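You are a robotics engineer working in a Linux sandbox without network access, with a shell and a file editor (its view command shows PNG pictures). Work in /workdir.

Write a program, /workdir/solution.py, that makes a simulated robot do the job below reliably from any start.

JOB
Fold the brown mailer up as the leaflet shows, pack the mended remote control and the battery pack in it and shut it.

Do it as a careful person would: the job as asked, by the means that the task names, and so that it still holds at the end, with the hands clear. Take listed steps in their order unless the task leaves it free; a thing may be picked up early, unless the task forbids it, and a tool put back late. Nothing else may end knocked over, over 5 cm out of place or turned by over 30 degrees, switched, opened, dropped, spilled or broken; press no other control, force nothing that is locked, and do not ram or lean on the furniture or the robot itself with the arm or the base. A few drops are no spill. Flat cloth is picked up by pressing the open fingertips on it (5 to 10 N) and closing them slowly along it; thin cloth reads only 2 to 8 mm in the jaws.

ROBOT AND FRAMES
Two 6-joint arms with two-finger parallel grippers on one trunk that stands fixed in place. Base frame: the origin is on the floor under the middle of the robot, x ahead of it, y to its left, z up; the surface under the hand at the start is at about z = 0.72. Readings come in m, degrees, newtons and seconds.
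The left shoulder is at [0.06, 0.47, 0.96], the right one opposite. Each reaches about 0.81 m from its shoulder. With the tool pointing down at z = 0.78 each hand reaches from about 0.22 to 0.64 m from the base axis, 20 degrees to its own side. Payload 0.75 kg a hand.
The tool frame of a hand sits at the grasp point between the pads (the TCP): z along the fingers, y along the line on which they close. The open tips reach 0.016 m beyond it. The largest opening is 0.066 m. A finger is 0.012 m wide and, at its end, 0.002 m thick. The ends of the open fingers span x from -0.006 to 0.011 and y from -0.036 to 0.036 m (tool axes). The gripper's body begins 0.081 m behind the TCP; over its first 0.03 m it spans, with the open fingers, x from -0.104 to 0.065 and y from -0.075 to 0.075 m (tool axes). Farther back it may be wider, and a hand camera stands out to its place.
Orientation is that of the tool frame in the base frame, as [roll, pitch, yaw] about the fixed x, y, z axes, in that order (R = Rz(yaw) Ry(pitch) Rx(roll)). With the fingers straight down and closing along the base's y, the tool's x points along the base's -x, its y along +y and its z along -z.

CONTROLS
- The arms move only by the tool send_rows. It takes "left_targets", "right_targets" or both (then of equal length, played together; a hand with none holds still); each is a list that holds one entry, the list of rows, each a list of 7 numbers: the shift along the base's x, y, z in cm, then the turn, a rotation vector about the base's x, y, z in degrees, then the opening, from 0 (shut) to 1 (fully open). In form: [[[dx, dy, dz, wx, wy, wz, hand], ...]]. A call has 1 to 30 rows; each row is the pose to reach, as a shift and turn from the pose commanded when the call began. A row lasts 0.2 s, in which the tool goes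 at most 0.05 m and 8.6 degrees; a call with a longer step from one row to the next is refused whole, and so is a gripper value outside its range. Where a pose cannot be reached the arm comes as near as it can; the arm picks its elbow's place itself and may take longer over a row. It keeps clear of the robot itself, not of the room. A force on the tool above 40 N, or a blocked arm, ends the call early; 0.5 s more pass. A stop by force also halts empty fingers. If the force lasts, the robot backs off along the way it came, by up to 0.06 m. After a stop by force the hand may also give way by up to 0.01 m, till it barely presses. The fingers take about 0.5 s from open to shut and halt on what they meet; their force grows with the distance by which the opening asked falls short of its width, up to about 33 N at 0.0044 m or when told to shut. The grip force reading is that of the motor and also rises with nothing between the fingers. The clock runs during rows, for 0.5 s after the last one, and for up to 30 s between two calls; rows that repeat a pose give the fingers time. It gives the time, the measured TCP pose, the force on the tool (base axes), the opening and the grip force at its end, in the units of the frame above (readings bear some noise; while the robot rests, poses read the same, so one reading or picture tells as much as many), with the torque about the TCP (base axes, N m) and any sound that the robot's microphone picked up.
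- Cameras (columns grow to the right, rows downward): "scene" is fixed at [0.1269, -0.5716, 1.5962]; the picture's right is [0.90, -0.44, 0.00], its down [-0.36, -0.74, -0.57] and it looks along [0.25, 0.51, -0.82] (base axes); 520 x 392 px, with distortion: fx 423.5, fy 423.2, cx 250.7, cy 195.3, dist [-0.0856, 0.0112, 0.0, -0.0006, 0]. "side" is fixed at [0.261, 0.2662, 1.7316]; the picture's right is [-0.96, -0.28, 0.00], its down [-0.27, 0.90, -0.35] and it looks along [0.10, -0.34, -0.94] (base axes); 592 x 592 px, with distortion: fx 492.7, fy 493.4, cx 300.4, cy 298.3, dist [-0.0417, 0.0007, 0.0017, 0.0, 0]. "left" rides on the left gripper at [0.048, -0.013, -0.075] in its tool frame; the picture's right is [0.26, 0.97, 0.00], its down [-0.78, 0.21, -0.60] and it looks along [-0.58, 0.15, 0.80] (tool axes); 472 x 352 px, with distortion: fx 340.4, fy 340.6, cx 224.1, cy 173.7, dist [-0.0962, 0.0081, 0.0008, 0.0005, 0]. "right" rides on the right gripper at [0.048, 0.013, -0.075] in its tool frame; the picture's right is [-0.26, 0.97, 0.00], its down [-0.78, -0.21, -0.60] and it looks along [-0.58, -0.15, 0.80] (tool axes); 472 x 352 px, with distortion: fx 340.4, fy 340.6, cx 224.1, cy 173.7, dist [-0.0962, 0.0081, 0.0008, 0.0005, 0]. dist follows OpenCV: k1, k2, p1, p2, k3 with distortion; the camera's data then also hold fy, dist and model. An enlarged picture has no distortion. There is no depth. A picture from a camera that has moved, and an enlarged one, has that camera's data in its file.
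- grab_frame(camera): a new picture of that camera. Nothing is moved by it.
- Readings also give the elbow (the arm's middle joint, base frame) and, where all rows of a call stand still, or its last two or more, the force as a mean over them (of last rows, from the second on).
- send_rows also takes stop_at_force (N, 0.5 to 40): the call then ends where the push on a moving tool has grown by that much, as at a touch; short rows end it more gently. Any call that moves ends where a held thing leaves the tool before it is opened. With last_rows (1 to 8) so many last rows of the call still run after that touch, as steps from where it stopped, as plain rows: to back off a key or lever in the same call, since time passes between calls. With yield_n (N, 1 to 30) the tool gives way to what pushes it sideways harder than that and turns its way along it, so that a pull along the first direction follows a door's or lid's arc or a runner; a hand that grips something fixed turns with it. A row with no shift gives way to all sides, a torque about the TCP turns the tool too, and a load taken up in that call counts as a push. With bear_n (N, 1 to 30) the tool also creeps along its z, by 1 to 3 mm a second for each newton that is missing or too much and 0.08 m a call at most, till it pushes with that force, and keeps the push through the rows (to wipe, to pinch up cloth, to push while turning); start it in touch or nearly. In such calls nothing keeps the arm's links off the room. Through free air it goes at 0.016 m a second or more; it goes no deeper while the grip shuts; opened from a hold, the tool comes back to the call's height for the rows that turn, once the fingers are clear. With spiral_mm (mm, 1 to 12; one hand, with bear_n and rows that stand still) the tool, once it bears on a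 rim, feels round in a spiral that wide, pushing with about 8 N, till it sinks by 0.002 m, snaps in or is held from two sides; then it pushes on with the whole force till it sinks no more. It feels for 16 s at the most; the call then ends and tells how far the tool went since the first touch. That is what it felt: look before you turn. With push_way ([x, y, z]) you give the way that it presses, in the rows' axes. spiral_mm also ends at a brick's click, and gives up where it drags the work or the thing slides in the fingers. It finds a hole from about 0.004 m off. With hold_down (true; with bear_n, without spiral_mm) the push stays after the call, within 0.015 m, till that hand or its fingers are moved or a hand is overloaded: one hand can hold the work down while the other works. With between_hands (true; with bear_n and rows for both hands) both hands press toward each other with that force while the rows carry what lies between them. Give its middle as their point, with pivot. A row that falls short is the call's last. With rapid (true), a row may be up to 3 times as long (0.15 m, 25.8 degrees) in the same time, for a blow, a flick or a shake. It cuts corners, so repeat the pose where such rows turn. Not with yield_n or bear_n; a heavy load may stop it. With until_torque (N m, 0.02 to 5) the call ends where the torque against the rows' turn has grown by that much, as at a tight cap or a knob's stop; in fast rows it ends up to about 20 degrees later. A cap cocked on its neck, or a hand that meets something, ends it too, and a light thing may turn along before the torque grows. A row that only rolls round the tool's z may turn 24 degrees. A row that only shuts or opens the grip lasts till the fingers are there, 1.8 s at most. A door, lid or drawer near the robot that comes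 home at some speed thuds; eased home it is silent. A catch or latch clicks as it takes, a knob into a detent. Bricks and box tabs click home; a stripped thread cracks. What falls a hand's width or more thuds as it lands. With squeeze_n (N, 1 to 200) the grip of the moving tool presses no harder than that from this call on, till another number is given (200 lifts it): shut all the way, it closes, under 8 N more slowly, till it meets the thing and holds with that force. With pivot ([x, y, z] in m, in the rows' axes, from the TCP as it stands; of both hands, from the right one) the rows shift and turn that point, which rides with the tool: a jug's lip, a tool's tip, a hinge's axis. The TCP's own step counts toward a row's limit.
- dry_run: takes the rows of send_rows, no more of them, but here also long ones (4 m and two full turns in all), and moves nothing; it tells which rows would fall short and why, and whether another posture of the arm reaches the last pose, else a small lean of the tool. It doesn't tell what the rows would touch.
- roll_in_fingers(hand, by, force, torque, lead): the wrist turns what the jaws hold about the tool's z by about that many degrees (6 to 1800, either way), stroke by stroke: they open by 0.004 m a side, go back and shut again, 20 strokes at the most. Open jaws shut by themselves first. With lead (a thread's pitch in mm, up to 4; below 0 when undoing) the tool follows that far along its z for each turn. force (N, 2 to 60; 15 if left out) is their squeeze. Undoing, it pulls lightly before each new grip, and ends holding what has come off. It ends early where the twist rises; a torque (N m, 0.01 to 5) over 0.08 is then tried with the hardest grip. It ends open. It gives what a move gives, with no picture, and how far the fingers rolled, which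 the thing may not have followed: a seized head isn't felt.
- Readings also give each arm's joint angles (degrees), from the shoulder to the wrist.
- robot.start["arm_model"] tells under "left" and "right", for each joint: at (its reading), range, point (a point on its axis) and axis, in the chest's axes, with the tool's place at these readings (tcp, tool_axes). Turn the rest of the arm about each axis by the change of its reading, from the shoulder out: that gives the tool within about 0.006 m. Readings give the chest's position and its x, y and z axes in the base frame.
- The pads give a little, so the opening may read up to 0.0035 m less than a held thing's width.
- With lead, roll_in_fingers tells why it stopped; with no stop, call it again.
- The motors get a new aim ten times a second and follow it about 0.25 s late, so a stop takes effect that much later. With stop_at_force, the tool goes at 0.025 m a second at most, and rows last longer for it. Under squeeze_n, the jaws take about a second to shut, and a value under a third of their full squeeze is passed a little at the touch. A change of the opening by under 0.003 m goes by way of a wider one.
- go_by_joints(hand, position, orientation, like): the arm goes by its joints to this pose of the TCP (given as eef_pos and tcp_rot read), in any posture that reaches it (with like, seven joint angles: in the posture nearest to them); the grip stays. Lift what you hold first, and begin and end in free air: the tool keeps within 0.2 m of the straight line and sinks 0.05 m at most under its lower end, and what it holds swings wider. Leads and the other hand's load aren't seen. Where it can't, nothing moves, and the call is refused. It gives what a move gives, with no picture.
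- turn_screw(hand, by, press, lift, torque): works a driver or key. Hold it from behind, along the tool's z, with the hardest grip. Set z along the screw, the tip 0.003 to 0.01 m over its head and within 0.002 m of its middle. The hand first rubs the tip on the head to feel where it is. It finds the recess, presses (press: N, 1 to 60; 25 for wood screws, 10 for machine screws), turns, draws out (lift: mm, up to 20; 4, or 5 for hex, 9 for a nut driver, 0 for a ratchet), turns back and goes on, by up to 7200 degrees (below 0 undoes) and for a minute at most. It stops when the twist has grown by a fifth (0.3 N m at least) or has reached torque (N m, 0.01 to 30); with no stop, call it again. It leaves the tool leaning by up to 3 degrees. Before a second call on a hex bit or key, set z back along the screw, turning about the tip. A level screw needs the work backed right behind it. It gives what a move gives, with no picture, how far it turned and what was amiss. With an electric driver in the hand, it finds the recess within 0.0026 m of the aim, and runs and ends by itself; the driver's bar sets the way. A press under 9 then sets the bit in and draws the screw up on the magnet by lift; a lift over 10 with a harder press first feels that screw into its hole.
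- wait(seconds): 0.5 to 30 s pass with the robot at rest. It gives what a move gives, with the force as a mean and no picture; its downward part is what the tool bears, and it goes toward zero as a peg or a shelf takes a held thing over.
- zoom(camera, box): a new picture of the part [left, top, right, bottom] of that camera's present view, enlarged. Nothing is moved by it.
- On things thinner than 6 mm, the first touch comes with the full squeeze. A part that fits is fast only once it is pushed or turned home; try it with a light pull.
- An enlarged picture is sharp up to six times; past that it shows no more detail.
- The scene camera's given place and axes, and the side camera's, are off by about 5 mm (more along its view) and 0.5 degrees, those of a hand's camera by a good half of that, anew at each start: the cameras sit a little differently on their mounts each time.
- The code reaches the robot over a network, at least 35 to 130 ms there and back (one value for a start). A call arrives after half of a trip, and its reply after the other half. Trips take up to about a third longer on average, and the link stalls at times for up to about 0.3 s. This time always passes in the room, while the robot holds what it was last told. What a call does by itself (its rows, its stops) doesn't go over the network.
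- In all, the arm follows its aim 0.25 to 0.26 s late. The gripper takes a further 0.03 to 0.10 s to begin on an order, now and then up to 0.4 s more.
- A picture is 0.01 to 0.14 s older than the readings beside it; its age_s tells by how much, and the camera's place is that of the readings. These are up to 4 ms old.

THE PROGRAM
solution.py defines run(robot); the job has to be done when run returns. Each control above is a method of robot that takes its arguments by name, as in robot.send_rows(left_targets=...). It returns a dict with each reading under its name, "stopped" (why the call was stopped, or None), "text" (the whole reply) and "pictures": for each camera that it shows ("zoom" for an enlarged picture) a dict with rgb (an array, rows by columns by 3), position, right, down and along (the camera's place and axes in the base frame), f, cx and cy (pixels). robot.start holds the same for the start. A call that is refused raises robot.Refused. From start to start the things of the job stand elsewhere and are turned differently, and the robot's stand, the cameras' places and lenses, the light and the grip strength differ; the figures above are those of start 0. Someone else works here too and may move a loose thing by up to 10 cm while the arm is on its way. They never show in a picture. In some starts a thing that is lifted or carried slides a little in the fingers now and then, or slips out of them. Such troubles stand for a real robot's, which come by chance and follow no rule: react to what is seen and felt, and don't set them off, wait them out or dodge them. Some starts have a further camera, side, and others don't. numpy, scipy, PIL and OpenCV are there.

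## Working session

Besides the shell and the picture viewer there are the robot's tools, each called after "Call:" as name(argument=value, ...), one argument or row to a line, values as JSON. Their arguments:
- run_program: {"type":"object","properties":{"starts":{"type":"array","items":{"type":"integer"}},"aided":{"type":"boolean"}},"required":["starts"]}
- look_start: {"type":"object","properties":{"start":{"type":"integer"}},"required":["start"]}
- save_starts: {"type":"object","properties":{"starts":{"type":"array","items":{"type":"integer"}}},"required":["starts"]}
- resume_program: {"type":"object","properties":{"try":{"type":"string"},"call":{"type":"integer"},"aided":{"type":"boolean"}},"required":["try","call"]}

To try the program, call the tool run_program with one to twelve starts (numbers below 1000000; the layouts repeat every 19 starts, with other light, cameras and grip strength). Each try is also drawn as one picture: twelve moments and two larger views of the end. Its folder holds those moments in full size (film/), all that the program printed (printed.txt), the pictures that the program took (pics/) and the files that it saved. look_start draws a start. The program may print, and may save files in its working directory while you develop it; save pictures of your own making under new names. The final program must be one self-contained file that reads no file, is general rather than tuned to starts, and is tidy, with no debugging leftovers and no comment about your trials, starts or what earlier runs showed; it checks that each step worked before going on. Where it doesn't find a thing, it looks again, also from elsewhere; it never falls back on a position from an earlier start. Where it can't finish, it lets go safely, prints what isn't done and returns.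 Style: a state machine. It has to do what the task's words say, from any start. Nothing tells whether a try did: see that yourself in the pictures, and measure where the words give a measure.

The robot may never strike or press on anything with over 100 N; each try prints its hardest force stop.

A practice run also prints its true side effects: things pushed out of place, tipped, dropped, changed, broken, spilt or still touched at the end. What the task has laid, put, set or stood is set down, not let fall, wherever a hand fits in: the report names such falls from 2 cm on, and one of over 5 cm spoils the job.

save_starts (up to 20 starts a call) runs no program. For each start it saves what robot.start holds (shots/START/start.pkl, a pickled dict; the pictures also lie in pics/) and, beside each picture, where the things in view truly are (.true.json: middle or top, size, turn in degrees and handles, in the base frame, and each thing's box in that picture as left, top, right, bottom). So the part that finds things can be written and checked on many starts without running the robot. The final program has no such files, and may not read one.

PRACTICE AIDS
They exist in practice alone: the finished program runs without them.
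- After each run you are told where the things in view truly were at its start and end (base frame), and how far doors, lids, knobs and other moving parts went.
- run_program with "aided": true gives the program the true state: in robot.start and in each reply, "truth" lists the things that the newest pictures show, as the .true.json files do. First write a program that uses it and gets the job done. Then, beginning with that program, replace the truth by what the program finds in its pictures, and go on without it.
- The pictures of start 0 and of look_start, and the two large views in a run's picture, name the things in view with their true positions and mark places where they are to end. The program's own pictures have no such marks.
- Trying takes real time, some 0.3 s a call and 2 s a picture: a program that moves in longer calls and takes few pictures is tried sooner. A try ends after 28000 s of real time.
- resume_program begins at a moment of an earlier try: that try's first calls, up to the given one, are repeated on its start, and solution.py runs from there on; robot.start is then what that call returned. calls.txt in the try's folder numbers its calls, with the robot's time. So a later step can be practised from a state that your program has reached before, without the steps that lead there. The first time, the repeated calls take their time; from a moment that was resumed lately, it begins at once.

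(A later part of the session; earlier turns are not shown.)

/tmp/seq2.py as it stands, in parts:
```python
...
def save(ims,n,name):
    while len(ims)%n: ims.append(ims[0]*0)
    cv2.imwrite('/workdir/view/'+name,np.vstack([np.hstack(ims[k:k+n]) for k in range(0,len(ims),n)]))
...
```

View /workdir/runs/111_start118/film.png

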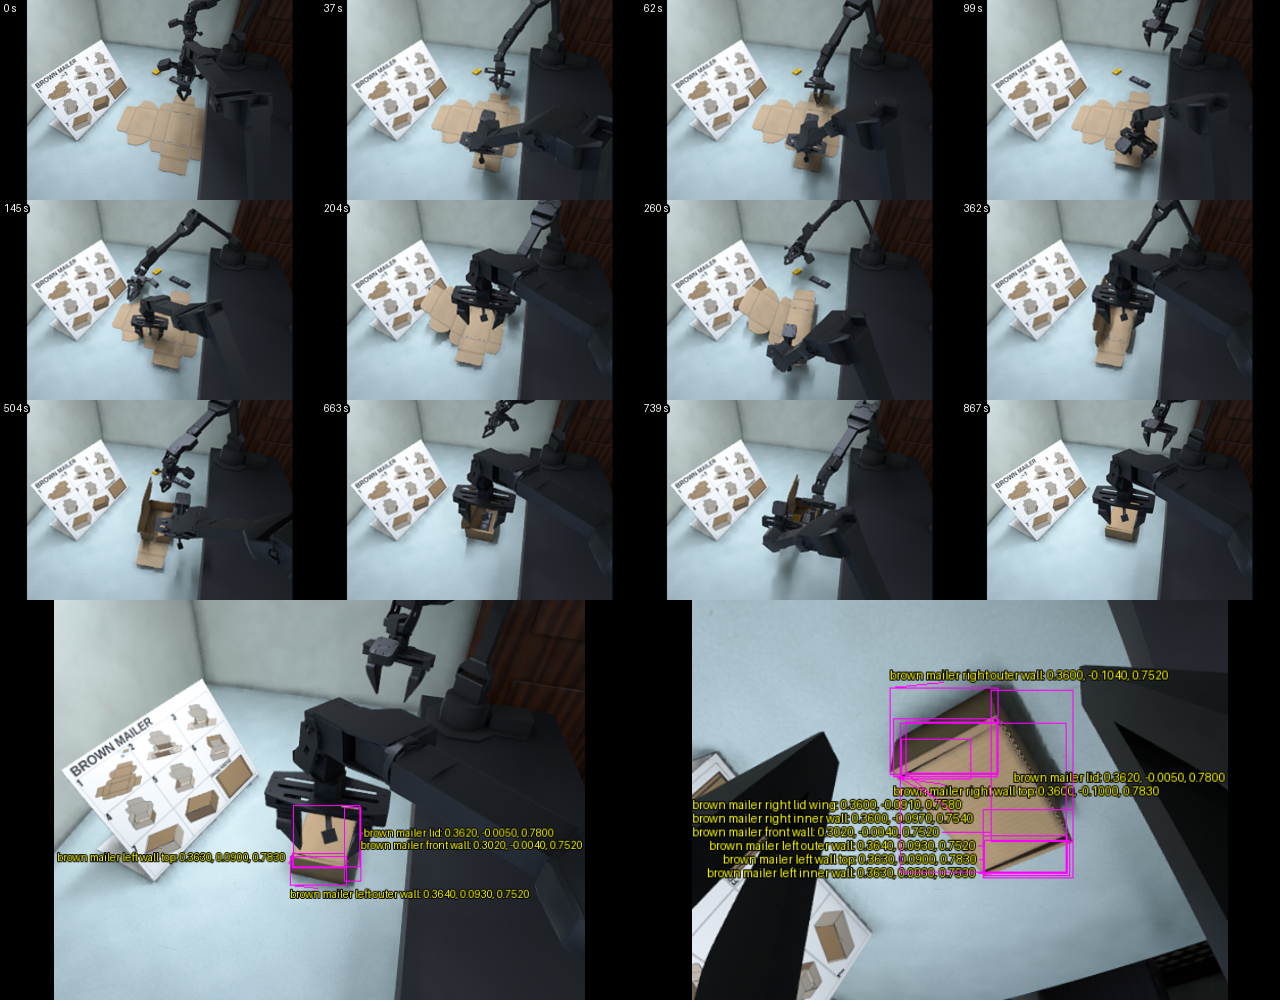

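View /workdir/view/end111.png

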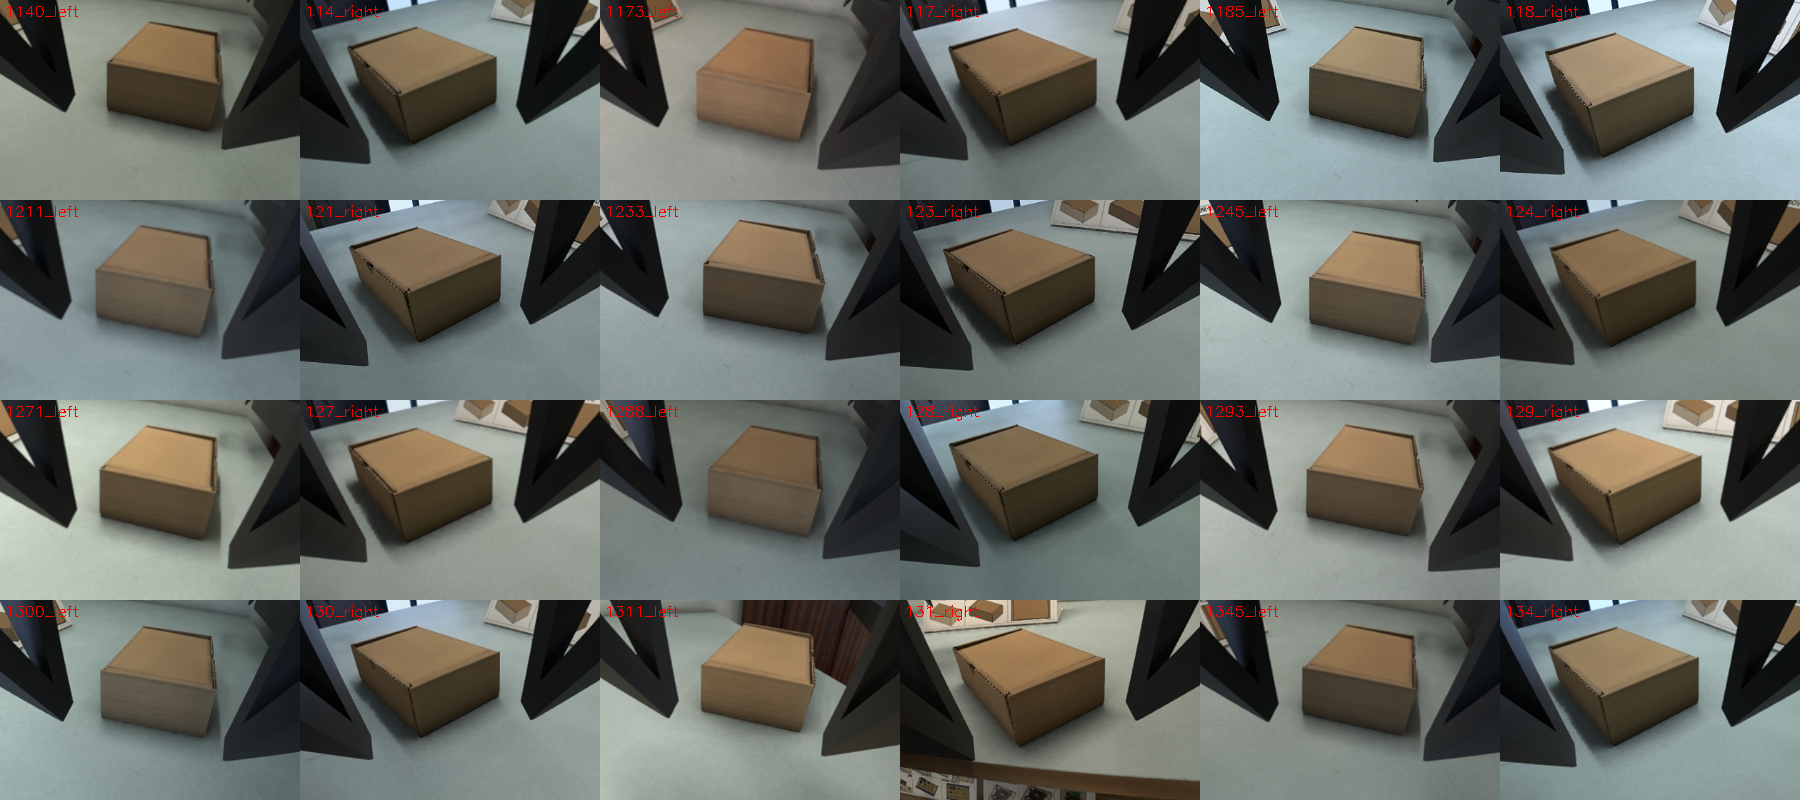

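```bash
cd /workdir && ls runs/111_start118; grep -n -i "left the tool" runs/111_start118/calls.txt | cut -c1-400; n=$(grep -n -i "left the tool" runs/111_start118/calls.txt | head -1 | cut -d: -f1); [ -n "$n" ] && sed -n "$((n-6)),$((n+14))p" runs/111_start118/calls.txt | cut -c1-260; head -5 runs/111_start118/calls.txt | cut -c1-260; ls runs/111_start118/pics | grep png | tr '\n' ' '
```

```text
calls.txt
film
film.png
pics
printed.txt
solution.py
1 3.0 s send_rows
2 3.9 s go_by_joints
3 4.7 s go_by_joints
4 4.8 s grab_frame
5 5.5 s grab_frame
000_left.png 000_right.png 000_scene.png 000_side.png 004_scene.png 005_left.png 006_right.png 008_left.png 009_right.png 012_left.png 013_right.png 015_left.png 016_right.png 019_left.png 020_right.png 022_left.png 023_right.png 026_left.png 027_right.png 029_left.png 030_right.png 033_left.png 034_right.png 040_left.png 041_right.png 055_left.png 056_right.png 065_left.png 066_right.png 080_left.png 081_right.png 093_left.png 094_right.png 101_left.png 102_right.png 116_left.png 117_right.png 138_left.png 139_right.png 144_left.png 145_right.png 153_left.png 154_right.png 167_left.png 168_right.png 183_left.png 184_right.png 201_left.png 202_right.png 220_left.png 221_right.png 238_left.png 239_right.png 250_left.png 251_right.png 264_right.png 283_left.png 284_right.png 299_left.png 316_left.png 317_right.png 322_left.png 323_right.png 325_right.png 327_right.png 330_right.png 341_left.png 342_right.png 345_right.png 347_right.png 351_right.png 361_left.png 362_right.png 365_right.png 367_right.png 372_right.png 382_left.png 383_right.png 406_left.png 407_right.png 434_left.png 435_right.png 455_left.png 456_right.png 
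```

```bash
cd /workdir && cmp solution.py runs/111_start118/solution.py && echo same && python3 - <<'E'
from PIL import Image, ImageDraw
n=['325_right','327_right','330_right','341_left','342_right','345_right','347_right','351_right','361_left','362_right','365_right','367_right','372_right','382_left','383_right']
W,H=354,264
im=Image.new('RGB',(W*5,H*3))
for i,k in enumerate(n):
    p=Image.open('runs/111_start118/pics/%s.png'%k).convert('RGB').resize((W,H))
    ImageDraw.Draw(p).text((4,4),k,fill=(255,0,0))
    im.paste(p,((i%5)*W,(i//5)*H))
im.save('view/slip118.png')
E
grep -n -i -E "start [0-9]|trial|debug|earlier run|TODO|runs/|pickle|truth|imwrite|open\(" solution.py; grep -n "^import\|^from\|print(" solution.py
```

```text
same
7:import re
8:from collections import Counter
9:from contextlib import suppress
10:from functools import partial
12:import numpy as np
13:import cv2
14:from scipy.spatial.transform import Rotation
1976:                    print("%s: %s" % (state, trouble))
1978:            print("The mailer is folded, packed and shut.")
1983:            print("Not done: %s; the steps from '%s' on are left." % (reason, state))
```

View /workdir/view/slip118.png

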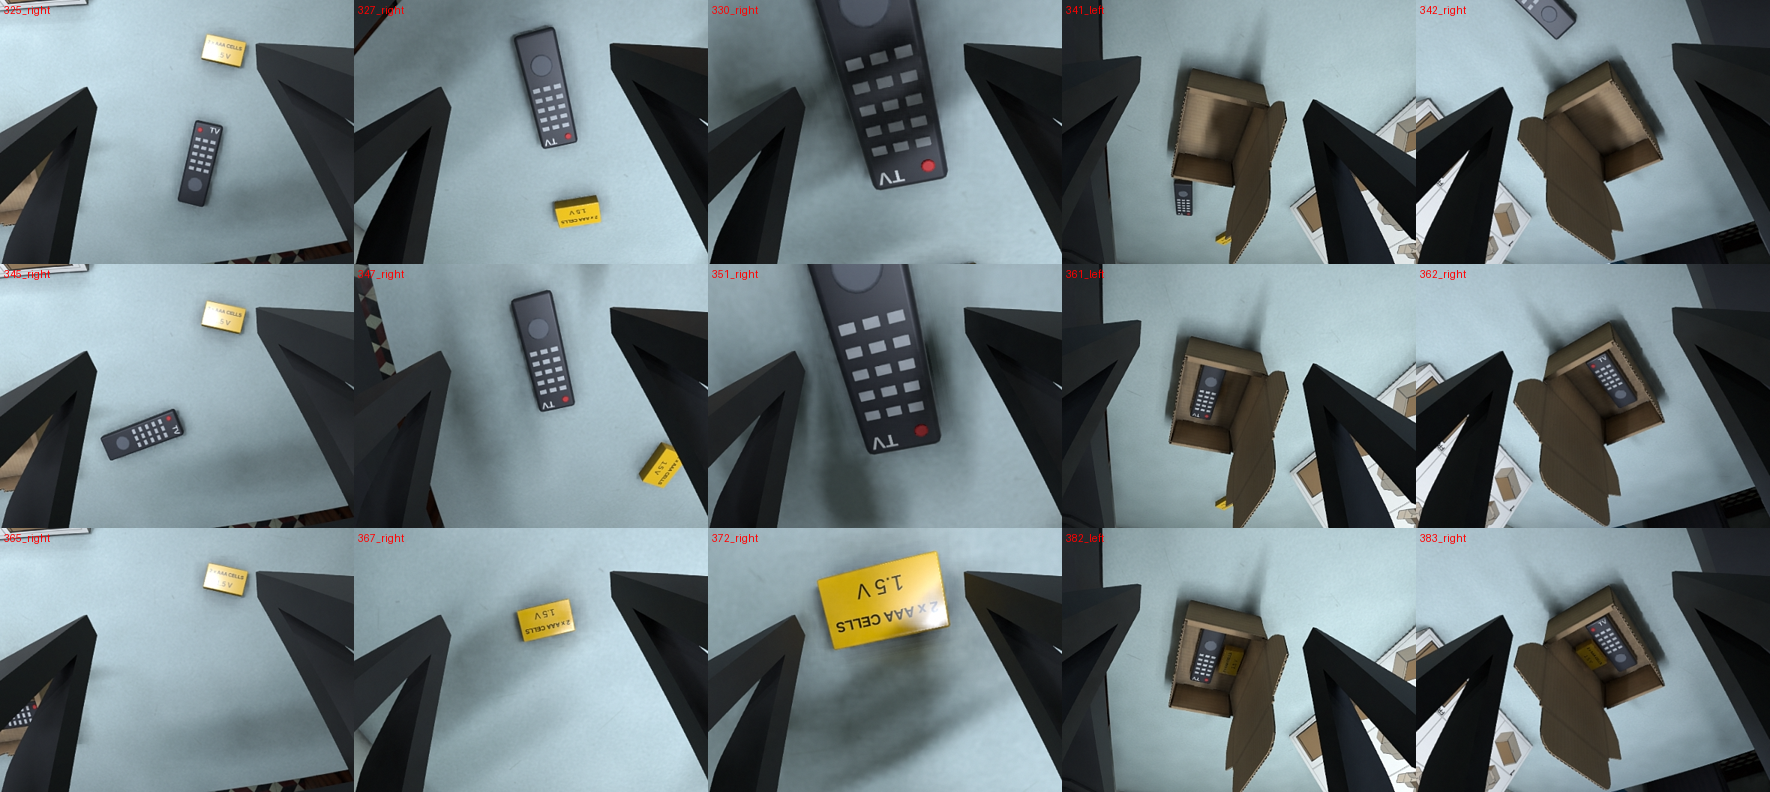

